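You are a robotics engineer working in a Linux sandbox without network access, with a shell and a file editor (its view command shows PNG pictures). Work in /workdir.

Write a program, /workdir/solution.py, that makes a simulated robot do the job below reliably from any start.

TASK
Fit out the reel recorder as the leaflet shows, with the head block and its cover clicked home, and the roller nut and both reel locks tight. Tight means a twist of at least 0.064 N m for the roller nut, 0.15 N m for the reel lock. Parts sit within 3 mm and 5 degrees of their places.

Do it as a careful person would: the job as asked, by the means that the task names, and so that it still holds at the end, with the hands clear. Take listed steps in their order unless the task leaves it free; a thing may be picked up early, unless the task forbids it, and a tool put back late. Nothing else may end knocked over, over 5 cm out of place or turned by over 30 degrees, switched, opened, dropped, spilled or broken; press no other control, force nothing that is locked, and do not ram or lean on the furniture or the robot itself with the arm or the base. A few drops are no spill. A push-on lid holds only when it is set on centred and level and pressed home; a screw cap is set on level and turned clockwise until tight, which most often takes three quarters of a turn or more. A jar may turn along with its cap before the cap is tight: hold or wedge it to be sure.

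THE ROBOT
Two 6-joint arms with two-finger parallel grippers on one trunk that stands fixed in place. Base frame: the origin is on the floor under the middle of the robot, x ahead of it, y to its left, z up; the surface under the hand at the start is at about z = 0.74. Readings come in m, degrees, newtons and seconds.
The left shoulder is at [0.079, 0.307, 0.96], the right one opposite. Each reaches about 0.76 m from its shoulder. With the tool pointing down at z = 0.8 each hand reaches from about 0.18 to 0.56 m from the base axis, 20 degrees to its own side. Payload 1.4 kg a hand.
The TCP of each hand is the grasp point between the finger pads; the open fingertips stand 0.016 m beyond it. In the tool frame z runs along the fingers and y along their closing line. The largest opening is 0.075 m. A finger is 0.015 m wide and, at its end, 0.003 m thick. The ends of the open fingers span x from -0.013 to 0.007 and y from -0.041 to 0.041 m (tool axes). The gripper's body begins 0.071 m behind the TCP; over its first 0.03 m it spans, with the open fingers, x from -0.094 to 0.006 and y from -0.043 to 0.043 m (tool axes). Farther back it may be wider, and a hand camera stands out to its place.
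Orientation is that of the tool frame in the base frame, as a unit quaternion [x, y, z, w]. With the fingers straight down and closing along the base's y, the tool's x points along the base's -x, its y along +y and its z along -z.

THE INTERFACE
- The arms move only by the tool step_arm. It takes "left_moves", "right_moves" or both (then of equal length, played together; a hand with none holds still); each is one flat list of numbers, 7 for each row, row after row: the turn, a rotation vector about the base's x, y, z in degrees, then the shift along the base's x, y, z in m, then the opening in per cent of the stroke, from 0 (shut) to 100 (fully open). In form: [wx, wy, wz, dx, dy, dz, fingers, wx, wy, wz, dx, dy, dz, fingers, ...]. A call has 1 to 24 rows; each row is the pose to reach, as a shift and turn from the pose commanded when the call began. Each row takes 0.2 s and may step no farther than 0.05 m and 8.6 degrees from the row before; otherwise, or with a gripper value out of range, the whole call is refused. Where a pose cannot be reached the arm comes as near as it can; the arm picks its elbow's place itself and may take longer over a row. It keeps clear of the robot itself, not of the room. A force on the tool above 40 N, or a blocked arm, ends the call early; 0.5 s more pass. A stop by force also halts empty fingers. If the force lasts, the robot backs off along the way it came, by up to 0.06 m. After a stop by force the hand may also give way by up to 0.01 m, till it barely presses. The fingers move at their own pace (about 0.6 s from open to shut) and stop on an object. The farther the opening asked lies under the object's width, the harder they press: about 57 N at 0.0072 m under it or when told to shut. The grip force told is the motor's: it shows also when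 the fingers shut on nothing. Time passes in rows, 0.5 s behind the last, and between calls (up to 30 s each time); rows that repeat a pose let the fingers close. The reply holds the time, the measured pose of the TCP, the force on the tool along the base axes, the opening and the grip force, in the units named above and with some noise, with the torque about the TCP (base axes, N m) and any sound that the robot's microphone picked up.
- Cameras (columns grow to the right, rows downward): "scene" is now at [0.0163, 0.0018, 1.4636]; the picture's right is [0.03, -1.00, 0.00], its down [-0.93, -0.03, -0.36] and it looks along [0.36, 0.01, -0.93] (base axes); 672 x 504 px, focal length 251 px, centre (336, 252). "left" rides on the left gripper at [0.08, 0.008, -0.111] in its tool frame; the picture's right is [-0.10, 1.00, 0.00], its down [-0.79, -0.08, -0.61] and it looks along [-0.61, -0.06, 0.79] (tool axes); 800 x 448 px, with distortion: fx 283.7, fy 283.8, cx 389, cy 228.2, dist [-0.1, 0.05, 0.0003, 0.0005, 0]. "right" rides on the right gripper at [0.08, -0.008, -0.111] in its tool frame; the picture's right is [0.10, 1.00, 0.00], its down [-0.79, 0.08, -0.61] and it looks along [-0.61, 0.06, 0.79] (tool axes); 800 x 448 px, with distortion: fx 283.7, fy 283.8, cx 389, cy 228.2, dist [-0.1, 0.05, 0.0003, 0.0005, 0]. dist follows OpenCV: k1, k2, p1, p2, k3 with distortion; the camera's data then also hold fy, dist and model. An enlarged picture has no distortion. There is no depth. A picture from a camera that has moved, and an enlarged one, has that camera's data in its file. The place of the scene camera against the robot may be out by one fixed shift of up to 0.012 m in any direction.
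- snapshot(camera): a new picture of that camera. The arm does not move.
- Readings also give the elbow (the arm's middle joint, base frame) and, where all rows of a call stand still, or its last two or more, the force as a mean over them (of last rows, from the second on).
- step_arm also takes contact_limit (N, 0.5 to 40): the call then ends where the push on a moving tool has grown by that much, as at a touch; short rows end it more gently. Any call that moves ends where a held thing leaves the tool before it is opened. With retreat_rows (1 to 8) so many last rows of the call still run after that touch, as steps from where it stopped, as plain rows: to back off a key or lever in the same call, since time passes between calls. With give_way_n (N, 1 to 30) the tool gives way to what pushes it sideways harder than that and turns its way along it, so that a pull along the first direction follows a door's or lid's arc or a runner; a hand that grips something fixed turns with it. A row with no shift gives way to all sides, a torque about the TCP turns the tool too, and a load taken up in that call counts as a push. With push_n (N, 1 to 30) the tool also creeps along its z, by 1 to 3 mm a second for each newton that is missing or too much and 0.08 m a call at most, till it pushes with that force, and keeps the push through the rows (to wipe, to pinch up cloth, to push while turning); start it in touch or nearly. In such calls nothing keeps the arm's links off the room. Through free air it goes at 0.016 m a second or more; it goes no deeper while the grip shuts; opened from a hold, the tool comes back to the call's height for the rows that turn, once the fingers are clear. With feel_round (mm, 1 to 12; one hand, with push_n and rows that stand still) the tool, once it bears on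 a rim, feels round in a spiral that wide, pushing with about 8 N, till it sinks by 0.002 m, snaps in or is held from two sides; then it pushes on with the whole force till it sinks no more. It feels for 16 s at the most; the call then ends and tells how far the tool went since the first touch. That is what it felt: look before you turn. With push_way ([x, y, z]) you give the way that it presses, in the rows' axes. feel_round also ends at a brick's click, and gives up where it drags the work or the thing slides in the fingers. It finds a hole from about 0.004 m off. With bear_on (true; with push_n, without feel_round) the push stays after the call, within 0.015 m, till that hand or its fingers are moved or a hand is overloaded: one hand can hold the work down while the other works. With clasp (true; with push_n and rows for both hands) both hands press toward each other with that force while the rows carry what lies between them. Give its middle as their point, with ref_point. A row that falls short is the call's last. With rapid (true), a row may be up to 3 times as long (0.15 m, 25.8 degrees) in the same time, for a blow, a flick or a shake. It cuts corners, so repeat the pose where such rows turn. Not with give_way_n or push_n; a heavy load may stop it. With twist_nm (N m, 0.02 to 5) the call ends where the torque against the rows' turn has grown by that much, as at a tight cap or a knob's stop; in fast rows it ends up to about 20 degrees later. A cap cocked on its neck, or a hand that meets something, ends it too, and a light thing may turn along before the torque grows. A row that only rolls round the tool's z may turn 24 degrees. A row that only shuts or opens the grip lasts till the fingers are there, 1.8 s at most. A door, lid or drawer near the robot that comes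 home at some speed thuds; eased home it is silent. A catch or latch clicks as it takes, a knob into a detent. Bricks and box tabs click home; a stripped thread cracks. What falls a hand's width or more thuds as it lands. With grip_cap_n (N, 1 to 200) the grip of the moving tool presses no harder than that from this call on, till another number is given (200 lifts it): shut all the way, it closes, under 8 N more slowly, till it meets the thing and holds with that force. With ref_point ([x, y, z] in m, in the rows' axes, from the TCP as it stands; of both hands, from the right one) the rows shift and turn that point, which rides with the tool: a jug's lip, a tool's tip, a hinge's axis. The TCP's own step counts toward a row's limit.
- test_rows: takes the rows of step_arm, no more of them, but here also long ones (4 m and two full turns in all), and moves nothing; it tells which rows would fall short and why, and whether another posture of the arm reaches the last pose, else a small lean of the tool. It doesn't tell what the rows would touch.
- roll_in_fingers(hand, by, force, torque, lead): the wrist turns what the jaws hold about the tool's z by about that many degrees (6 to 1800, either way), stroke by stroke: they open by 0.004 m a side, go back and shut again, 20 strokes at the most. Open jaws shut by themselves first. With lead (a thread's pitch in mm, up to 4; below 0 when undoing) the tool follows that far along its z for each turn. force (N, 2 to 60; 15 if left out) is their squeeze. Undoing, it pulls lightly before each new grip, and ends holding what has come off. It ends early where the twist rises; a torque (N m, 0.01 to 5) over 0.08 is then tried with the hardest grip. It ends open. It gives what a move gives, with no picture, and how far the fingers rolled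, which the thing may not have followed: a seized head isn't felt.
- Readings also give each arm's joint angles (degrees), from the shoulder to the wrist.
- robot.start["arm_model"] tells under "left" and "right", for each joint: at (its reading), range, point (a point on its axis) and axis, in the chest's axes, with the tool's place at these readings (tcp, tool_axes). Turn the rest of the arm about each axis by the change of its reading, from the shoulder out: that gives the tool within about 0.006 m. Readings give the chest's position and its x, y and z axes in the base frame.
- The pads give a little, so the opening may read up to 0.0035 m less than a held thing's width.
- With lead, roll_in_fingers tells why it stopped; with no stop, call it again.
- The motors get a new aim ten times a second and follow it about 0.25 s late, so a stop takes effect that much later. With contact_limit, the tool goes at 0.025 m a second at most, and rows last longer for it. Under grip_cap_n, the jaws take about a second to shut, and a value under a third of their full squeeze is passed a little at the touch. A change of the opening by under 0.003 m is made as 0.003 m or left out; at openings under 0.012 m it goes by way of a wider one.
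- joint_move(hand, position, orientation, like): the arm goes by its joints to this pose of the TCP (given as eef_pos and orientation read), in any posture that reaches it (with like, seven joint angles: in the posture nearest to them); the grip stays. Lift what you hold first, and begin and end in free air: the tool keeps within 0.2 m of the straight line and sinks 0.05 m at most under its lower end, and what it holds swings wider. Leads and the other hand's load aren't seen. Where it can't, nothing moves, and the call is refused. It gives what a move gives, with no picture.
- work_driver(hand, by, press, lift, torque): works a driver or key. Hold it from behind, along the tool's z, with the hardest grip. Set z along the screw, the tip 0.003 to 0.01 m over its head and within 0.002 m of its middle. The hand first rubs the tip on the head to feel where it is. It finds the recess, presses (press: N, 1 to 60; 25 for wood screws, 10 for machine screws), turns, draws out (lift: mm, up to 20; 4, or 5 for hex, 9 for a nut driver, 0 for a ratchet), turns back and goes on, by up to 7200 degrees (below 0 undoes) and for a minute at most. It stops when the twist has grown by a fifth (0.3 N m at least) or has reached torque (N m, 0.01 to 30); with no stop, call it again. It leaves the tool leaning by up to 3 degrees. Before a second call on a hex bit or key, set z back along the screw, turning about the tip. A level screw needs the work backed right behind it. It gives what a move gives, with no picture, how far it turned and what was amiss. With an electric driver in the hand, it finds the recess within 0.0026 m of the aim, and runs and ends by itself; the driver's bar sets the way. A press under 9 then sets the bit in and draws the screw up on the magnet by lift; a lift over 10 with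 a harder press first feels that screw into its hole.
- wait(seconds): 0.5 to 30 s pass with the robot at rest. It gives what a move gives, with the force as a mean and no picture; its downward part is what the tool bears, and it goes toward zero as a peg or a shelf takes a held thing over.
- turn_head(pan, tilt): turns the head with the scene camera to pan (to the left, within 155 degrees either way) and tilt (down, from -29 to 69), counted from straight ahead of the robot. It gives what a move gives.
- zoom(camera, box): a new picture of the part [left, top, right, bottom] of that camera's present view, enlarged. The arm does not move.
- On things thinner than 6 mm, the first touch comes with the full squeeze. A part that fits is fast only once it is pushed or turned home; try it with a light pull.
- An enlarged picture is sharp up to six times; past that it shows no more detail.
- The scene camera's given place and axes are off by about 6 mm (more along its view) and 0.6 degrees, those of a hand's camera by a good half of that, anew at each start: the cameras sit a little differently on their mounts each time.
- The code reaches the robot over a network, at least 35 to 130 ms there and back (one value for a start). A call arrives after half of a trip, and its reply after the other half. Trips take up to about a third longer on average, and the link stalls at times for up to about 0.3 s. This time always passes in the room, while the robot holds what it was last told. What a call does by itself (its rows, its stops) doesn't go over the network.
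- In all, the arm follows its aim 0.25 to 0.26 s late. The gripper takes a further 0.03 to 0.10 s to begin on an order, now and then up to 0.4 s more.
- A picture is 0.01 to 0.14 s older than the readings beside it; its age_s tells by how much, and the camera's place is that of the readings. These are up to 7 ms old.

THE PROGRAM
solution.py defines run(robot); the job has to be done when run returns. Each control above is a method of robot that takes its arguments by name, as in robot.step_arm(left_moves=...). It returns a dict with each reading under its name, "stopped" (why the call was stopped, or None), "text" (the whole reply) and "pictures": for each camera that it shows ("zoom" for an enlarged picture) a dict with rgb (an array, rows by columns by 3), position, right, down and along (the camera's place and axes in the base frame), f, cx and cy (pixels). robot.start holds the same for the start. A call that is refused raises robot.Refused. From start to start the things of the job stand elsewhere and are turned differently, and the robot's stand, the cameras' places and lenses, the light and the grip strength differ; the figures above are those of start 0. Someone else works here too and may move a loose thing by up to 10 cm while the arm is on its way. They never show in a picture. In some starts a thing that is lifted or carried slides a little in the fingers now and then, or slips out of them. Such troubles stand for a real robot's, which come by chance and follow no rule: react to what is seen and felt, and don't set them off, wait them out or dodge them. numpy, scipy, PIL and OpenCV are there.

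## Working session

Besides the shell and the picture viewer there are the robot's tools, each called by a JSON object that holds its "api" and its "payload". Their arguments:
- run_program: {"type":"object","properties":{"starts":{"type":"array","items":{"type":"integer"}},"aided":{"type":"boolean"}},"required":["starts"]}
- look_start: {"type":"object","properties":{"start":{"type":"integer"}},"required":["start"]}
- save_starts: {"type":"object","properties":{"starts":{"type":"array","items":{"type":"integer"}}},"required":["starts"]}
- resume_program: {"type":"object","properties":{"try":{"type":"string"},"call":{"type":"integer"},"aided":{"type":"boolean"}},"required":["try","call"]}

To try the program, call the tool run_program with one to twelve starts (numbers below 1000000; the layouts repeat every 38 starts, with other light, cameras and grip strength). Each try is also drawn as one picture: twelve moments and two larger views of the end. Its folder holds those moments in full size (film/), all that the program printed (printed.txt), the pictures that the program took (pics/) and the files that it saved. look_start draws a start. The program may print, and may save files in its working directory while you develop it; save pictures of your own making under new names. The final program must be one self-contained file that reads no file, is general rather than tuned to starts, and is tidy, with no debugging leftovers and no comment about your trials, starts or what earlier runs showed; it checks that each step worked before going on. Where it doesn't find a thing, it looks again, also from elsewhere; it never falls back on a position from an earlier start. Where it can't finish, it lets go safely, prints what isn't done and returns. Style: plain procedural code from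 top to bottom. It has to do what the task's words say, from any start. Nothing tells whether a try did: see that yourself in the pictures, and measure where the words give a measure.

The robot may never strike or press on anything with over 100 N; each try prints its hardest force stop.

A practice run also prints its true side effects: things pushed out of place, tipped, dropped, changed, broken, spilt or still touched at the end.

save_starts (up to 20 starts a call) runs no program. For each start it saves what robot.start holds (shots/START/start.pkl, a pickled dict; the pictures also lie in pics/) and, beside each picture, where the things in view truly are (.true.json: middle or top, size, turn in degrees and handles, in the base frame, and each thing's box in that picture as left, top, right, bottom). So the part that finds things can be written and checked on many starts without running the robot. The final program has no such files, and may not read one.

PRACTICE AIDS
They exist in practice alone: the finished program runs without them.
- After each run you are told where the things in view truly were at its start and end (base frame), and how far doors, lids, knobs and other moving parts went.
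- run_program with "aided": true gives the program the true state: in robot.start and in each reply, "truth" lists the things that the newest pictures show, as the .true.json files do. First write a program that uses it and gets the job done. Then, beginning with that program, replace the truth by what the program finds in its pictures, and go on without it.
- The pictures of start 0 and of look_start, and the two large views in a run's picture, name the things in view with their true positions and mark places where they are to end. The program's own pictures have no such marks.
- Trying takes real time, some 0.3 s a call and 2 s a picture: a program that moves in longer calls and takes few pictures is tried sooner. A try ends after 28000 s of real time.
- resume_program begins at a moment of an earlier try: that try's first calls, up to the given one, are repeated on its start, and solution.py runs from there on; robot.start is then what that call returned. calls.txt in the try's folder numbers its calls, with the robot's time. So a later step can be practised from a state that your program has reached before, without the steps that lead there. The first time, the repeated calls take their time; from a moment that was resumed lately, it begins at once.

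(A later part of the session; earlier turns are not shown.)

```bash
cd /workdir && wc -l src/* && cat src/a_geometry.py src/b_shapes.py src/c_vision.py
```

```text
   86 src/a_geometry.py
  145 src/b_shapes.py
  179 src/c_vision.py
  108 src/d_arm.py
  146 src/e_motion.py
  106 src/f_looking.py
  326 src/g_planning.py
  193 src/h_survey.py
  397 src/i_handling.py
  102 src/j_job.py
 1788 total
import itertools
import math
import re
from types import SimpleNamespace

import cv2
import numpy as np
from scipy.ndimage import map_coordinates
from scipy.optimize import least_squares
from scipy.spatial import ConvexHull
from scipy.spatial.transform import Rotation

MM = 0.001
DEG = math.pi / 180
HANDS = ("left", "right")
JOINT_AXES = (2, 1, 1, 1, 0, 2)
JOINT_SCATTER = np.array([0.13, 0.2, 0.25, 0.17, 0.13, 0.13]) * DEG
JOINT_STIFFNESS = np.array([80, 80, 80, 20, 10, 10])
STROKE = 0.075
LEAST_BEND = 10 * DEG
RELAY_COST = 7.0
DRAG_COST = 8.0
HOVER = 0.004
GIVE = 0.00015
BLOCKED = 0.007
TABLE_HEIGHT = 0.74
HEAD_POSES = ((7, 58), (-8, 62), (22, 55), (7, 48), (7, 68))
inv = np.linalg.inv
norm = np.linalg.norm


# ---------------------------------------------------------------- poses (4 x 4)

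def frame(rotation=None, place=None):
    pose = np.eye(4)
    if rotation is not None:
        pose[:3, :3] = rotation
    if place is not None:
        pose[:3, 3] = place
    return pose


def shift(x, y, z):
    return frame(place=[x, y, z])


def turn(axis, angle):
    return frame(Rotation.from_euler(axis, angle).as_matrix())


def apply(pose, points):
    return np.asarray(points) @ pose[:3, :3].T + pose[:3, 3]


def from_twist(twist):
    return frame(Rotation.from_rotvec(twist[3:]).as_matrix(), twist[:3])


def to_twist(pose):
    return np.r_[pose[:3, 3], Rotation.from_matrix(pose[:3, :3]).as_rotvec()]


def gap(start, end):
    """The shift and the turn, in base axes, that lead from one pose to another."""
    spin = Rotation.from_matrix(end[:3, :3] @ start[:3, :3].T).as_rotvec()
    return np.r_[end[:3, 3] - start[:3, 3], spin]


def moved(pose, step):
    return frame(Rotation.from_rotvec(step[3:]).as_matrix() @ pose[:3, :3], pose[:3, 3] + step[:3])


def heading(pose):
    return math.atan2(pose[1, 0], pose[0, 0])


def lean(pose):
    return math.acos(min(1.0, pose[2, 2]))


def wrap(angle, period=2 * math.pi):
    return (angle + period / 2) % period - period / 2


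def upright(x, y, z, yaw=0.0):
    return shift(x, y, z) @ turn("z", yaw)


# ---------------------------------------------------------------- shapes (given in mm)
# A shape is a list of convex solids and flat loops.  "dark" is +1 where an outline is darker
# inside than outside, -1 where it is lighter, 0 where any change of colour will do, and None
# for a solid that only hides other things.

def circle(x, y, radius, z, count=36, first=0.0, last=360.0):
    angles = np.linspace(first, last, count, endpoint=last - first < 360) * DEG
    return np.c_[x + radius * np.cos(angles), y + radius * np.sin(angles), np.full(count, z)]


def rectangle(x, y, half_x, half_y, z):
    return np.array([[x + a * half_x, y + b * half_y, z] for a, b in ((-1, -1), (1, -1), (1, 1), (-1, 1))], float)


def solid(corners, dark=0):
    points = np.vstack(corners) * MM
    planes = np.unique(ConvexHull(points).equations.round(7), axis=0)
    return SimpleNamespace(points=points, planes=planes, dark=dark, closed=True)


def loop(points, dark=0, closed=True):
    """An edge on a face that looks up; its inside lies to the left of its run."""
    return SimpleNamespace(points=np.array(points, float) * MM, planes=None, dark=dark, closed=closed)


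def drum(x, y, profile, dark=0, count=36):
    return solid([circle(x, y, radius, z, count) for radius, z in profile], dark)


def slab(x, y, half_x, half_y, bottom, top, dark=0, bevel=0.0):
    corners = [rectangle(x, y, half_x, half_y, bottom), rectangle(x, y, half_x, half_y, top - bevel)]
    return solid(corners + [rectangle(x, y, half_x - bevel, half_y - bevel, top)], dark)


def placed(shape, pose, hidden=False):
    """The shape in another frame; if hidden, only what it covers up."""
    result = []
    for piece in shape:
        if piece.planes is None and hidden:
            continue
        planes = None if piece.planes is None else piece.planes @ inv(pose)
        result.append(SimpleNamespace(points=apply(pose, piece.points), planes=planes,
                                      dark=None if hidden else piece.dark, closed=piece.closed))
    return result


def post(x, y, radius, bottom, top):
    return drum(x, y, [(radius + 0.3, bottom), (radius + 0.3, top)], None, 10)


DECK_HEIGHT = 0.070
POSTS = ((-77, 43, 6, 31), (77, 43, 6, 31), (-77, 43, 26, 6), (77, 43, 26, 6), (-117, -62, 5, 24), (117, -62, 5, 24),
         (61, -74, 5, 27), (61, -54, 4, 17), (-48, -66, 5, 18), (-8, -66, 5, 18))
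DECK = [
    loop([(141, -104, 0), (141, 104, 0)], -1, False), loop([(-141, 104, 0), (-141, -104, 0)], -1, False),
    loop([(135, 110, 0), (-135, 110, 0)], -1, False), loop([(-135, -110, 0), (135, -110, 0)], -1, False),
    slab(-28, -66, 36, 17, 0, 6, 1, 1), post(-48, -66, 3, 6, 18), post(-8, -66, 2, 6, 18),
    post(61, -74, 3, 4, 27), post(61, -54, 3.5, 0, 17),
    *(drum(x, 43, [(25.9, 0), (25.9, 5), (24.9, 6)], 1) for x in (-77, 77)),
    *(post(x, 43, 4, 6, 31) for x in (-77, 77)),
    *(drum(x, y, [(7.9, 0), (7.9, 3), (6.9, 4)], 1, 24) for x, y in ((-117, -62), (117, -62), (61, -74))),
    *(post(x, -62, 3, 4, 24) for x in (-117, 117)),
]


LEAFLET = [loop([(-212, 0, 2), (212, 0, 2), (212, 139, 274), (-212, 139, 274)], -1)]
LEAFLET_LEAN = 27 * DEG


def reel_shape():
    shape = [loop(circle(0, 0, 64.2, 12, 72)), loop(circle(0, 0, 4.25, 12, 20)), drum(0, 0, [(22.7, 0), (22.7, 12)], None, 20)]
    for middle in (0, 180):
        window = np.vstack([circle(0, 0, 58.1, 12, 20, middle - 53, middle + 53), circle(0, 0, 22.7, 12, 12, middle - 48, middle + 48)[::-1]])
        blade = np.vstack([circle(0, 0, 63.7, 12, 6, middle + 53, middle + 127), circle(0, 0, 22, 12, 2, middle + 48, middle + 132)])
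        shape += [loop(window), solid([blade, blade - [0, 0, 12]], None)]
    return shape


def kind(shape, size, period, grips, low, colour, ring):
    """Size: half length, half width and height.  Period: the turn after which the part looks the same.
    Grips: (heading of the closing line, width).  Low: the finger tips' height over the part's foot.
    The colour shows on a ring of this radius on the top.
    """
    return SimpleNamespace(shape=shape, half=np.array(size[:2]) * MM, height=size[2] * MM, round=size[0] == size[1], period=period * DEG,
                           grips=[(angle * DEG, width * MM) for angle, width in grips], low=low * MM, colour=colour, ring=ring)


# Colours are given against the table's, as logarithms: lightness, red over green, blue over green.
WOOD, BLACK = (0, 0, 0), (-1.65, -0.17, 0.3)
KINDS = {
    "guide roller": kind(
        [drum(0, 0, [(11.33, 0.3), (11.33, 3.2)]), drum(0, 0, [(9.2, 2), (9.2, 12)], None, 16), drum(0, 0, [(11.3, 12.5), (11.3, 15.4)], None),
         loop(circle(0, 0, 10.75, 16), 1), loop(circle(0, 0, 10.75, 3.85), 1), loop(circle(0, 0, 3.35, 16, 20))],
        (11, 11, 16), 0, [(0, 22)], 2.5, (-0.6, 0.1, -0.9), 7.5),
    "pinch roller": kind(
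        [drum(0, 0, [(14.42, 0.5), (14.42, 11.3), (13.7, 12)], 1), loop(circle(0, 0, 6.6, 12, 24), -1), loop(circle(0, 0, 3.35, 12, 20))],
        (14, 14, 12), 0, [(0, 28)], 2.5, BLACK, 10.5),
    "roller nut": kind(
        [drum(0, 0, [(10.6, 3.8), (10.6, 13)]), loop(circle(0, 0, 9.85, 14)), loop(circle(0, 0, 3.35, 14, 20))],
        (10, 10, 14), 0, [(0, 20)], 3.5, (0.1, -0.17, 0.29), 7),
    "reel lock": kind(
        [drum(0, 0, [(15.25, 4.1), (15.25, 16.8), (14.3, 18)]), loop(circle(0, 0, 14.85, 17.4), -1), loop(circle(0, 0, 4.35, 18, 20), 1)],
        (15, 15, 18), 0, [(0, 29)], 4.5, (0.36, -0.21, 0.35), 9.5),
    "head block": kind(
        [slab(0, 1.6, 30, 10.4, 0, 19), loop(rectangle(0, 1.6, 30, 10.4, 19)), slab(0, -11, 23, 3, 3, 16, None),
         loop(circle(-20, 0, 3.33, 19, 20), 1), loop(circle(20, 0, 2.35, 19, 16), 1)],
        (30, 14, 19), 360, [(90, 26), (0, 60)], 4.5, (-0.6, -0.77, -0.15), 7.5),
    "head cover": kind(
        [slab(0, 0, 39.4, 20.4, 0.3, 32, 1, 0.6), loop(rectangle(0, 0, 34, 6.25, 32), -1)],
        (39.5, 20.5, 32), 180, [(90, 41)], 12, (-1.3, -0.14, 0.27), 16),
    "red reel": kind(reel_shape(), (64, 64, 12), 180, [(0, 47)], 2.5, (-0.55, 0.87, 0.19), 15),
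    "blue reel": kind(reel_shape(), (64, 64, 12), 180, [(0, 45)], 2.5, (-0.5, -0.7, 0.87), 15),
}
PLAIN_REEL = [loop(circle(0, 0, 64.2, 12, 72)), drum(0, 0, [(64, 0), (64, 12)], None)]

# A finger's cross-sections from its tip: z, front x, back x, thickness.
FINGER = ((16, 6, -4.6, 1.9), (14.5, 7, -7.5, 2.4), (-9.8, 7, -25, 6.6), (-30, 7, -38.4, 14.6), (-70, 7, -90, 30))


def finger_piece(side, opening, levels, spare, dark):
    corners = [(x, side * (opening / MM / 2 + y), z + spare) for z, front, back, thick in levels
               for x in (front + spare, back - spare) for y in (-spare, thick + spare)]
    return solid([corners], dark)


def finger_shape(opening):
    return [finger_piece(side, opening, *piece) for side in (-1, 1) for piece in ((FINGER[:3], 0, 1), (FINGER[2:], 1, None))]


def hand_shape(opening):
    """What fingers and gripper body hide, in the tool frame."""
    fingers = [finger_piece(side, opening, levels, 0.8, None) for side in (-1, 1) for levels in (FINGER[:3], FINGER[2:])]
    return fingers + [slab(-44, 0, 56, 52, -130, -66, None)]


# The leaflet's steps: kind, seat on the deck (mm), top of the pin that it goes over (mm), thread pitch (mm), twist (N m).
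STEPS = (("guide roller", (-117, -62, 4), 24, 0, 0), ("guide roller", (117, -62, 4), 24, 0, 0),
         ("head block", (-28, -66, 6), 18, 0, 0), ("head cover", (-28, -66, 0), 6, 0, 0),
         ("pinch roller", (61, -74, 4), 27, 0, 0), ("roller nut", (61, -74, 16), 27, 1.0, 0.064),
         ("red reel", (-77, 43, 6), 31, 0, 0), ("blue reel", (77, 43, 6), 31, 0, 0),
         ("reel lock", (-77, 43, 18), 31, 1.25, 0.15), ("reel lock", (77, 43, 18), 31, 1.25, 0.15))
THREAD_TURNS = 6
BLOCK_TOP = 0.025


# ---------------------------------------------------------------- pictures

def prepare(picture):
    """A picture with its camera's pose and its colours on a scale that light does not change."""
    axes = np.array([picture["right"], picture["down"], picture["along"]], float).T
    rgb = np.asarray(picture["rgb"], np.float32)
    return SimpleNamespace(
        pose=frame(Rotation.from_matrix(axes).as_matrix(), picture["position"]),
        focal=np.array([picture["f"], picture.get("fy", picture["f"])]),
        centre=np.array([picture["cx"], picture["cy"]]) - 0.5, dist=picture.get("dist"),
        size=np.array(rgb.shape[1::-1]), rgb=cv2.GaussianBlur(rgb, (0, 0), 0.8))


def pixels(view, points):
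    """Where points, given in the camera's frame, show in the picture."""
    flat = points[..., :2] / np.maximum(points[..., 2:], 0.005)
    if view.dist is not None:
        k1, k2, p1, p2 = view.dist[:4]
        x, y = flat[..., 0], flat[..., 1]
        r2 = x * x + y * y
        scale = 1 + k1 * r2 + k2 * r2 * r2
        flat = np.stack([x * scale + 2 * p1 * x * y + p2 * (r2 + 2 * x * x),
                         y * scale + p1 * (r2 + 2 * y * y) + 2 * p2 * x * y], -1)
    return flat * view.focal + view.centre


def colours_at(image, spots):
    spots = np.asarray(spots, np.float32)
    return cv2.remap(image, spots[..., 0], spots[..., 1], cv2.INTER_LINEAR, borderMode=cv2.BORDER_REPLICATE)


def covered(points, eye, shape):
    """Which points lie behind a solid of the shape, seen from the eye."""
    hidden = np.zeros(len(points), bool)
    rays = points - eye
    reach = 1 - 0.6 * MM / norm(rays, axis=1)
    for piece in shape:
        if piece.planes is None:
            continue
        rate = rays @ piece.planes[:, :3].T
        height = piece.planes[:, :3] @ eye + piece.planes[:, 3] + 0.1 * MM
        crossing = -height / np.where(np.abs(rate) < 1e-12, 1e-12, rate)
        enters = np.where(rate < 0, crossing, 0).max(1)
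        leaves = np.where(rate >= 0, crossing, 9).min(1)
        hidden |= enters < np.minimum(leaves, reach)
    return hidden


def outline(view, shape, pose, blockers=(), spacing=4.0):
    """Points on the visible edges of a shape, with their pixels and outward normals.

    The pose leads from the shape's frame to the camera's; blockers are in the camera's frame.
    """
    eye = inv(pose)[:3, 3]
    starts, ends, dark = [], [], []
    for piece in shape:
        seen = apply(pose, piece.points)
        if piece.dark is None or seen[:, 2].max() < 0.03:
            continue
        ring = piece.points
        if piece.planes is not None:
            if seen[:, 2].min() < 0.01:
                continue
            flat = (seen[:, :2] / seen[:, 2:] * 1000).astype(np.float32)
            ring = ring[cv2.convexHull(flat, clockwise=True, returnPoints=False).ravel()]
        count = len(ring) - (not piece.closed)
        starts.append(ring[:count])
        ends.append(np.roll(ring, -1, 0)[:count])
        dark.append(np.full(count, piece.dark))
    if not starts:
        return SimpleNamespace(points=np.zeros((0, 3)), spots=np.zeros((0, 2)), normals=np.zeros((0, 2)), dark=np.zeros(0))
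    starts, ends, dark = np.vstack(starts), np.vstack(ends), np.concatenate(dark)
    depth = np.maximum(norm((starts + ends) / 2 - eye, axis=1), 0.08)
    total = np.r_[0, np.cumsum(norm(ends - starts, axis=1) * view.focal[0] / depth)]
    marks = np.arange(spacing / 2, total[-1], spacing)
    index = np.searchsorted(total, marks) - 1
    runs = (ends - starts)[index]
    points = starts[index] + runs * ((marks - total[index]) / np.diff(total)[index])[:, None]
    seen = apply(pose, points)
    spots = pixels(view, seen)
    along = pixels(view, apply(pose, points + runs * 0.001)) - spots
    normals = np.c_[-along[:, 1], along[:, 0]] / (norm(along, axis=1)[:, None] + 1e-12)
    keep = (seen[:, 2] > 0.03) & (spots > 3).all(1) & (spots < view.size - 4).all(1)
    keep[keep] = ~covered(points[keep], eye, shape) & ~covered(seen[keep], np.zeros(3), blockers)
    return SimpleNamespace(points=points[keep], spots=spots[keep], normals=normals[keep], dark=dark[index][keep])


def edge_strength(inner, outer, dark):
    """How much two colours differ, in the sense that is expected."""
    change = (outer - inner) / ((outer + inner) / 2 + 25)
    level = (outer.min(-1) - inner.min(-1)) / ((outer.min(-1) + inner.min(-1)) / 2 + 25)
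    tint = change - change.mean(-1, keepdims=True)
    either = np.sqrt((change ** 2).mean(-1) + 3 * (tint ** 2).mean(-1))
    return np.where(dark == 0, either, level * dark)


def find_edges(view, edge, reach):
    """For each outline point: the offset along its normal to the best edge, and its strength."""
    steps = np.arange(-math.ceil(reach) - 2, math.ceil(reach) + 2.1, 0.5)
    lines = edge.spots[:, None] + edge.normals[:, None] * steps[None, :, None]
    sideways = edge.normals[:, None, ::-1] * [1, -1]
    profile = sum(colours_at(view.rgb, lines + k * sideways) for k in (-1, 0, 1)) / 3
    inner, outer, steps = profile[:, :-4], profile[:, 4:], steps[2:-2]
    strength = edge_strength(inner, outer, edge.dark[:, None])
    slope = np.where(edge.dark[:, None] == 0, norm(outer - inner, axis=2), (outer.min(2) - inner.min(2)) * edge.dark[:, None])
    peak = (slope[:, 1:-1] >= slope[:, :-2]) & (slope[:, 1:-1] > slope[:, 2:])
    merit = np.tanh(strength[:, 1:-1] / 0.25) * np.exp(-0.7 * (steps[1:-1] / reach) ** 2) * peak
    best = merit.argmax(1) + 1
    rows = np.arange(len(best))
    before, here, after = (slope[rows, best + k] for k in (-1, 0, 1))
    fine = np.clip(0.5 * (before - after) / np.minimum(before - 2 * here + after, -1e-6), -1, 1)
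    return steps[best] + 0.5 * fine, np.where(merit.max(1) > 0, strength[rows, best], 0)


def refine(views, shape, pose, spread, blockers=(), reaches=(6, 4, 2.5, 1.5, 1.0), prior=None):
    """Fits a shape's pose in the camera's frame to the edges in views taken from one place.

    Spread is how far (shift, turn; in the shape's axes) it may lie from the prior; reaches are
    the search lengths in thousandths of a radian times four, about one plain pixel each.
    """
    prior = pose if prior is None else prior
    nudges = [from_twist(1e-5 * unit) for unit in np.eye(6)]
    share = count = 0
    information = np.diag(1 / np.square(spread))
    for reach in reaches:
        found = []
        for view in views:
            edge = outline(view, shape, pose, blockers)
            if len(edge.points):
                span = max(1.5, reach * view.focal[0] / 284)
                offsets, strength = find_edges(view, edge, span)
                goals = edge.spots + edge.normals * offsets[:, None]
                found.append((view, edge, goals, np.tanh(strength / 0.15) * (strength > 0.04), span))
        if not found:
            return SimpleNamespace(pose=pose, share=0.0, count=0, doubt=np.array(spread))
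        for _ in range(4):
            information = np.diag(1 / np.square(spread))
            pull = -information @ to_twist(inv(prior) @ pose)
            good = count = 0
            for view, edge, goals, trust, span in found:
                misses = [((goals - pixels(view, apply(pose @ nudge, edge.points))) * edge.normals).sum(1)
                          for nudge in [np.eye(4)] + nudges]
                slopes = (misses[0][:, None] - np.array(misses[1:]).T) / 1e-5
                width = max(0.6, span / 3)
                weights = trust / (1 + (misses[0] / width) ** 2) ** 2 / (2 * width) ** 2
                information = information + slopes.T @ (slopes * weights[:, None])
                pull = pull + slopes.T @ (weights * misses[0])
                good += ((np.abs(misses[0]) < 0.8 + view.focal[0] / 1200) & (trust > 0)).sum()
                count += len(trust)
            pose = pose @ from_twist(np.linalg.solve(information, pull))
        share = good / count
    return SimpleNamespace(pose=pose, share=share, count=count, doubt=np.sqrt(np.diag(inv(information))))


def scan(view, shape, pose, reach, step, yaws=(0.0,), blockers=(), keep=3):
    """Slides and turns a shape in its own plane; gives the poses whose outline fits best."""
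    ticks = np.arange(-reach, reach + step / 2, step)
    grid = np.stack([*np.meshgrid(ticks, ticks), np.zeros((len(ticks),) * 2)], -1).reshape(-1, 3)
    half = max(1.0, 0.7 * step * view.focal[0] / norm(pose[:3, 3]))
    smooth = cv2.GaussianBlur(view.rgb, (0, 0), 0.6 * half)
    results = []
    for yaw in yaws:
        turned = pose @ turn("z", yaw)
        edge = outline(view, shape, turned, blockers, 2.0)
        if len(edge.points) < 8:
            continue
        pick = np.linspace(0, len(edge.points) - 1, min(120, len(edge.points))).astype(int)
        spots = pixels(view, apply(turned, edge.points[pick])[None] + (grid @ pose[:3, :3].T)[:, None])
        reach_out = edge.normals[pick] * half
        strength = edge_strength(colours_at(smooth, spots - reach_out), colours_at(smooth, spots + reach_out), edge.dark[pick])
        inside = (spots > 0).all(2) & (spots < view.size).all(2)
        score = (np.tanh(strength / 0.3) * inside).mean(1).reshape(len(ticks), -1).astype(np.float32)
        peaks = np.flatnonzero(score >= cv2.dilate(score, np.ones((5, 5), np.uint8)))
        for index in peaks[np.argsort(-score.ravel()[peaks])[:keep]]:
            results.append((score.ravel()[index], pose @ shift(*grid[index]) @ turn("z", yaw)))
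    results.sort(key=lambda result: -result[0])
    return [result[1] for result in results[:keep]]
```

```bash
cd /workdir && cat src/d_arm.py src/e_motion.py src/f_looking.py
```

```text
# ---------------------------------------------------------------- the arms' geometry
# Six angles describe an arm: swing, shoulder, elbow, wrist pitch, wrist side tilt and roll.

def axis_turns(axis, angles):
    first, second = (axis + 1) % 3, (axis + 2) % 3
    poses = np.zeros(np.shape(angles) + (4, 4))
    poses[..., axis, axis] = poses[..., 3, 3] = 1
    poses[..., first, first] = poses[..., second, second] = np.cos(angles)
    poses[..., second, first], poses[..., first, second] = np.sin(angles), -np.sin(angles)
    return poses


def joint_frames(arm, angles):
    """The frames of the six joints and of the tool, for one set of angles or many."""
    out, upper, fore, wrist = arm.lengths
    links = (arm.base, (out, 0, 0), (0, 0, upper), (0, 0, fore), (0, 0, wrist), (0, 0, 0))
    pose, frames = np.eye(4), []
    for index, (link, axis) in enumerate(zip(links, JOINT_AXES)):
        pose = pose @ shift(*link) @ axis_turns(axis, np.asarray(angles)[..., index])
        frames.append(pose)
    return frames + [pose @ shift(*arm.tip)]


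def forward(arm, angles):
    return joint_frames(arm, angles)[-1]


def inverse(arm, poses, least_bend=0.0):
    """The angles for one tool pose or many; the elbow bends the least where a pose is too far."""
    out, upper, fore, wrist = arm.lengths
    centre = poses[..., :3, 3] - poses[..., :3, :3] @ arm.tip - arm.base
    swing = np.arctan2(centre[..., 1], centre[..., 0])
    local = axis_turns(2, -swing) @ poses
    pitch = np.arctan2(local[..., 0, 2], local[..., 2, 2]) % (2 * math.pi)
    far = np.hypot(centre[..., 0], centre[..., 1]) - out - wrist * np.sin(pitch)
    high = centre[..., 2] - wrist * np.cos(pitch)
    elbow = np.arccos(np.clip((far ** 2 + high ** 2 - upper ** 2 - fore ** 2) / (2 * upper * fore), -1, math.cos(least_bend)))
    shoulder = np.arctan2(far, high) - np.arctan2(fore * np.sin(elbow), upper + fore * np.cos(elbow))
    side = -np.arcsin(np.clip(local[..., 1, 2], -1, 1))
    roll = np.arctan2(local[..., 1, 0], local[..., 1, 1])
    return np.stack([swing, shoulder, elbow, pitch - shoulder - elbow, side, roll], -1)


def read_pose(reply, hand):
    return frame(Rotation.from_quat(reply[f"{hand}_orientation"]).as_matrix(), reply[f"{hand}_eef_pos"])


def make_arm(start, hand):
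    model = start["arm_model"][hand]
    points, axes, ranges, readings = (np.delete(model[key], 2, 0) for key in ("point", "axis", "range", "at"))
    wrist = points[4] + axes[4] * ((points[5] - points[4]) @ axes[4])
    arm = SimpleNamespace(
        hand=hand, base=np.array(start["chest position"]) + [*points[0, :2], points[1, 2]],
        lengths=[norm((points[1] - points[0])[:2]), norm(points[2] - points[1]), norm(points[3] - points[2]), norm(wrist - points[3])],
        tip=np.array(model["tool_axes"]) @ (model["tcp"] - wrist))
    arm.angles = inverse(arm, read_pose(start, hand))
    own_axes = [pose[:3, axis] for pose, axis in zip(joint_frames(arm, arm.angles), JOINT_AXES)]
    arm.scale = np.sign((own_axes * axes).sum(1)) * DEG
    arm.zero = arm.angles - arm.scale * readings
    arm.limits = np.sort(arm.zero + arm.scale * ranges.T, axis=0)
    arm.stuck, arm.adrift = np.zeros(6), False
    arm.aim, arm.fingers, arm.opening, arm.held = arm.angles.copy(), 100.0, start[f"{hand}_opening"], None
    arm.offsets, arm.sag = np.zeros(6), np.zeros(3)
    arm.given_mount = inv(read_pose(start, hand)) @ prepare(start["pictures"][hand]).pose
    arm.mount, arm.mount_share = arm.given_mount, 0.0
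    return arm


def tool_pose(arm, angles=None):
    """Where the tool truly is, by the present calibration."""
    return shift(*arm.sag) @ forward(arm, (arm.angles if angles is None else angles) + arm.offsets)


def angles_for(arm, poses):
    return inverse(arm, shift(*-arm.sag) @ poses) - arm.offsets


def within_reach(arm, poses, least_bend):
    """Angles for poses that may be too far, and are then fallen short of."""
    angles = inverse(arm, shift(*-arm.sag) @ poses, least_bend + max(0.0, arm.offsets[2])) - arm.offsets
    return np.clip(angles, arm.limits[0] + 2 * DEG, arm.limits[1] - 2 * DEG)


def jacobian(arm, angles, point):
    """How a point that rides with the tool shifts, and how the tool turns, with each joint."""
    frames = joint_frames(arm, angles + arm.offsets)
    axes = np.array([pose[:3, axis] for pose, axis in zip(frames, JOINT_AXES)])
    levers = point - arm.sag - np.array([pose[:3, 3] for pose in frames[:6]])
    return np.vstack([np.cross(axes, levers).T, axes.T])


def update_angles(arm, angles, pose, doubt):
    """Takes on angles, known so well, after matching them to a pose as the motors read it."""
    sharpness = 1 / np.array([0.05 * MM] * 3 + [0.08 * DEG] * 3)
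    slopes = jacobian(arm, angles, tool_pose(arm, angles)[:3, 3]) * sharpness[:, None]
    miss = gap(forward(arm, angles), pose) * sharpness
    arm.angles = angles + np.linalg.solve(slopes.T @ slopes + np.eye(6) / doubt ** 2, slopes.T @ miss)


def held_pose(arm):
    return tool_pose(arm) @ arm.holding


def has_part(arm):
    """Whether the fingers are still as far apart as the part is wide."""
    return abs(arm.opening - arm.hold.width) < 0.005


# ---------------------------------------------------------------- moving
# Each joint trails its aim by its friction, so every aim is set that much ahead.

def lead_for(angles, sense):
    friction = np.array([0.3, 0.85 + 0.75 * abs(math.sin(angles[1])), 0.75, 0.6, 0.6, 0.55])
    return (sense * friction - [0, 0.15, 0.15, 0, 0, 0]) * DEG


def listen(job, reply):
    job.clicked = job.clicked or re.search(r"heard:.*(snap|click)", reply["text"]) is not None
    return reply


def take_readings(job, reply):
    job.reply = listen(job, reply)
    for arm in job.arms:
        angles = arm.zero + arm.scale * np.delete(reply[f"{arm.hand}_joint angles"], 2)
        update_angles(arm, angles, read_pose(reply, arm.hand), 0.06 * DEG)
        arm.opening = reply[f"{arm.hand}_opening"]
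    return reply


def rest(job, seconds=0.5):
    return take_readings(job, job.robot.wait(seconds=seconds))


def row_lengths(arm, path, stride, sweep):
    poses = forward(arm, path)
    steps = np.array([gap(before, after) for before, after in zip(poses, poses[1:])])
    return np.maximum(norm(steps[:, :3], axis=1) / stride, norm(steps[:, 3:], axis=1) / sweep)


def send(job, arm, aims, **options):
    """Plays joint aims as rows, and tells whether they ran to their end."""
    aims = np.vstack([arm.aim, np.clip(aims, arm.limits[0] + 0.5 * DEG, arm.limits[1] - 0.5 * DEG)])
    while (lengths := row_lengths(arm, aims, 0.047, 8.2 * DEG)).max() > 1:
        long = np.flatnonzero(lengths > 1)
        aims = np.insert(aims, long + 1, (aims[long] + aims[long + 1]) / 2, 0)
    for batch in np.array_split(aims[1:], math.ceil((len(aims) - 1) / 24)):
        origin = forward(arm, arm.aim)
        steps = [gap(origin, pose) for pose in forward(arm, batch)]
        rows = [float(value) for step in steps for value in (*step[3:] / DEG, *step[:3], arm.fingers)]
        reply = take_readings(job, job.robot.step_arm(**{f"{arm.hand}_moves": rows}, **options))
        arm.aim = batch[-1]
        trace(job, arm, "send", len(batch), options)  # DEV
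        if reply["stopped"] or "out of reach" in reply["text"]:
            for each in job.arms:
                each.aim, each.adrift = each.angles.copy(), True
            return False
    return True


def take_bearings(job, arm):
    """After a call has ended early the commanded pose is unknown: sets it anew, in free air."""
    if not arm.adrift:
        return
    pose = forward(arm, arm.angles)
    try:
        reply = job.robot.joint_move(hand=arm.hand, position=pose[:3, 3].tolist(), like=list(job.reply[f"{arm.hand}_joint angles"]),
                                     orientation=Rotation.from_matrix(pose[:3, :3]).as_quat().tolist())
    except job.robot.Refused:
        return
    arm.aim, arm.adrift = arm.angles.copy(), False
    take_readings(job, reply)
    trace(job, arm, "bearings")  # DEV


def bearing(arm, angles, force):
    """How far the joints' springs must be wound for the finger tips to exert a force."""
    return jacobian(arm, angles, apply(tool_pose(arm, angles), [0, 0, 0.012]))[:3].T @ force / JOINT_STIFFNESS


def follow(job, arm, path, stride=0.035, hold=1, down=0.0, **options):
    """Leads the arm through a list of joint angles and eases it in at the end, bearing down so hard."""
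    path = np.vstack([arm.angles, path])
    path = np.vstack([path[:1]] + [np.linspace(before, after, 5)[1:] for before, after in zip(path, path[1:])])
    marks = np.r_[0, np.cumsum(row_lengths(arm, path, stride, min(7 * DEG, stride * 4)) + 1e-9)]
    count = math.ceil(marks[-1])
    stops = marks[-1] / count * np.r_[0.4, np.arange(1, count), count - 0.3, count]
    goals = np.array([np.interp(stops, marks, column) for column in path.T]).T
    anchor, sense, aims = path[0], np.zeros(6), []
    for goal in goals:
        moving = np.abs(goal - anchor) > 0.02 * DEG
        sense, anchor = np.where(moving, np.sign(goal - anchor), sense), np.where(moving, goal, anchor)
        aims.append(goal + lead_for(goal, sense) + arm.stuck * (arm.stuck * sense > 0) + bearing(arm, goal, [0, 0, -down]))
    done = send(job, arm, aims + aims[-1:] * hold, **options)
    stayed = np.abs(arm.angles - path[0]) < 0.06 * DEG
    arm.stuck = stayed * sense * np.minimum(np.maximum(arm.stuck * sense, 0) + 0.15 * DEG, 0.6 * DEG)
    return done


def straight(job, arm, goal, stride=0.02, **options):
    """Moves the tool along a straight line."""
    here = tool_pose(arm)
    step = gap(here, goal)
    count = math.ceil(norm(step[:3]) / 0.01 + norm(step[3:]) / 0.1) + 1
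    poses = np.array([moved(here, step * part) for part in np.linspace(0, 1, count + 1)[1:]])
    return follow(job, arm, within_reach(arm, poses, LEAST_BEND / 2), stride, **options)


def nudge(job, arm, miss, weights, point):
    """Takes out a miss (shift of a point, turn) with the joints that can do it most exactly."""
    slopes, miss = weights @ jacobian(arm, arm.angles, point), weights @ miss
    best = None
    for joints in itertools.product((False, True), repeat=6):
        used = slopes * joints
        change = np.linalg.solve(used.T @ used + np.eye(6) / (8 * DEG) ** 2, used.T @ miss)
        cost = ((used @ change - miss) ** 2).sum() + ((used * JOINT_SCATTER) ** 2).sum()
        if any(joints) and (best is None or cost < best[0]):
            best = cost, change
    follow(job, arm, [arm.angles + best[1]], 0.01, hold=2)


def settle(job, arm, goal, riding, allowed, slant=(0, 0), tries=8):
    """Brings a frame that rides with the tool to a goal.

    Allowed are the misses across, in height, in tilt and in heading; with a slant, a miss
    across counts from the line that rises at that slant from the goal.
    """
    weights = np.diag(1 / np.array(allowed)[[0, 0, 1, 2, 2, 3]])
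    weights[:2, 2] = -np.array(slant) / allowed[0]
    for attempt in range(tries + 1):
        here = tool_pose(arm) @ riding
        miss = gap(here, goal)
        sizes = weights @ miss
        note("  settle", attempt, sizes * np.array(allowed)[[0, 0, 1, 2, 2, 3]] * [1e3, 1e3, 1e3, 57, 57, 57])  # DEV
        if max(norm(sizes[:2]), abs(sizes[2]), norm(sizes[3:5]), abs(sizes[5])) < 1 + attempt / 16:
            return attempt
        if attempt < tries:
            nudge(job, arm, miss, weights, here[:3, 3])
    return tries + 1


def press(job, arm, angles, force):
    """Bears down with about this force where the arm has these angles; the joints' springs give the force."""
    wound = bearing(arm, angles, [0, 0, -force])
    aim = angles + wound + lead_for(angles, np.clip(wound * JOINT_STIFFNESS / 0.3, -1, 1)) * (force > 0)
    return send(job, arm, list(np.linspace(arm.aim, aim, 4)[1:]) + [aim] * 2)


def grip(job, arm, opening, **options):
    """Sets the fingers and waits for them, while the arm pushes no way."""
    arm.fingers = float(np.clip(100 * opening / STROKE, 0, 100))
    send(job, arm, [arm.angles] * (3 if opening else 6), **options)


# ---------------------------------------------------------------- looking with the hands' cameras

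def look(job, arm):
    """A picture from a hand's camera, placed by the present calibration."""
    view = prepare(listen(job, job.robot.snapshot(camera=arm.hand))["pictures"][arm.hand])
    view.pose = tool_pose(arm) @ arm.mount
    view.hand = placed(hand_shape(arm.opening), inv(arm.mount))
    return view


def enlarge(job, camera, view, points, most=5.0):
    """An enlarged picture of what lies round these points (base frame)."""
    spots = pixels(view, apply(inv(view.pose), points))
    scale = np.clip(1 / (np.ptp(spots, axis=0) / view.size).max(), 1, most)
    half = view.size / scale / 2
    middle = np.clip((spots.min(0) + spots.max(0)) / 2, half, view.size - half)
    box = [int(value) for value in (*middle - half, *middle + half)]
    close = prepare(listen(job, job.robot.zoom(camera=camera, box=box))["pictures"]["zoom"])
    close.pose = view.pose
    return close


def box_corners(kind, spare=0.0):
    half = (kind.half + spare) / MM
    return np.vstack([rectangle(0, 0, *half, z) for z in (-spare / MM, (kind.height + spare) / MM)]) * MM


def fit_mount(arm, view):
    """Finds from the open fingers in a picture where the camera truly sits on the hand."""
    shape, prior = finger_shape(arm.opening), inv(arm.given_mount)
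    for seed in ((0, 0, 0), (0, 3, 0), (0, -3, 0), (3, 0, 3), (-3, 0, -3), (3, 0, -3), (-3, 0, 3)):
        fit = refine([view], shape, prior @ shift(*np.array(seed) * MM), [0.004] * 3 + [0.003] * 3, (), (12, 8, 6, 4, 2.5, 1.5, 1), prior)
        if fit.share > arm.mount_share:
            arm.mount, arm.mount_share = inv(fit.pose), fit.share
        if arm.mount_share > 0.9:
            break


def plain_shape(kind):
    """A reel may turn and is a mere drum when it is not the thing looked for."""
    return PLAIN_REEL if kind.round and kind.period else kind.shape


def deck_shape(job):
    """The deck with all that has been fitted to it."""
    return DECK + [piece for part in job.parts if part.seated for piece in placed(plain_shape(part.kind), part.seat)]


def sight_deck(job, view, reach=0.0, blockers=()):
    """Fits the deck in a hand's picture, in the camera's frame; None where it does not show."""
    shape, guess, blockers = deck_shape(job), inv(view.pose) @ job.recorder, view.hand + list(blockers)
    fit = refine([view], shape, guess, [0.02] * 3 + [0.06] * 3, blockers, (10, 8, 6, 4, 2.5, 1.5, 1))
    if reach and fit.share < 0.8:
        for seed in scan(view, shape, guess, reach, 0.003, np.arange(-6, 7, 3) * DEG, blockers):
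            other = refine([view], shape, seed, [0.02] * 3 + [0.06] * 3, blockers, (10, 8, 6, 4, 2.5, 1.5, 1))
            fit = max(fit, other, key=lambda each: each.share)
    note("  deck", round(fit.share, 2), fit.count, tw(inv(guess) @ fit.pose), fit.doubt * [1e3, 1e3, 1e3, 57, 57, 57])  # DEV
    return fit if fit.share > 0.55 and fit.count > 60 else None


def calibrate(job, arm, view, fit):
    """Adds a sighting of the deck, and fits both arms' joint offsets and sag and the recorder's place to all of them."""
    job.sightings.append((arm, arm.angles.copy(), fit))
    spread = np.r_[[0.01, 0.01, 2 * DEG], 2 * ([1.5 * DEG] * 6 + [0.001, 0.001, 0.006])]

    def use(values):
        x, y, yaw = job.surveyed + values[:3] * spread[:3]
        job.recorder = upright(x, y, job.table + DECK_HEIGHT, yaw)
        for each, own in zip(job.arms, (values * spread)[3:].reshape(2, 9)):
            each.offsets, each.sag = own[:6], own[6:]

    def misses(values):
        use(values)
        found = [to_twist(inv(tool_pose(each, angles)) @ job.recorder @ inv(each.mount @ seen.pose))
                 / np.hypot([0.001] * 3 + [0.3 * DEG] * 3, seen.doubt[[0, 0, 2, 3, 3, 5]]) for each, angles, seen in job.sightings]
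        return np.concatenate(found + [values])

    job.calibration = least_squares(misses, job.calibration, loss="soft_l1", f_scale=2.0, max_nfev=8).x
    use(job.calibration)
    view.pose = tool_pose(arm) @ arm.mount


def likeness(colours, table, colour):
    """How well colours match one that is given against the table's."""
    ratio = np.log((colours + 2) / (table + 2))
    tints = np.stack([ratio.mean(-1), ratio[..., 0] - ratio[..., 1], ratio[..., 2] - ratio[..., 1]], -1)
    return np.exp(-0.5 * (((tints - colour) / (np.array([0.3, 0.1, 0.1]) + 0.17 * np.abs(colour))) ** 2).sum(-1))


def top_colour(view, kind, pose):
    """The colour of a part's top, if it has this pose in the camera's frame."""
    return np.median(colours_at(view.rgb, pixels(view, apply(pose, circle(0, 0, kind.ring, kind.height / MM)[None] * MM)))[0], 0)


def fit_part(view, kind, guess, spread, blockers, reach, yaws=(0.0,)):
    """The best fit of a part near a guess, both in the camera's frame."""
    seeds = [guess] + scan(view, kind.shape, guess, reach, max(0.0007, reach / 12), yaws, blockers)
    spread = [*spread[:5], spread[5] if kind.period else 1e-4]
    fits = [refine([view], kind.shape, seed, spread, blockers, (4, 3, 2, 1.5, 1, 0.6, 0.4)) for seed in seeds]
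    best = max(fits, key=lambda fit: fit.share).pose
    for step in (-0.005, 0.005):
        seed = shift(*best[:3, 3] / norm(best[:3, 3]) * step) @ best
        fits.append(refine([view], kind.shape, seed, spread, blockers, (2, 1.5, 1, 0.6, 0.4), best))
    return max(fits, key=lambda fit: fit.share)
```

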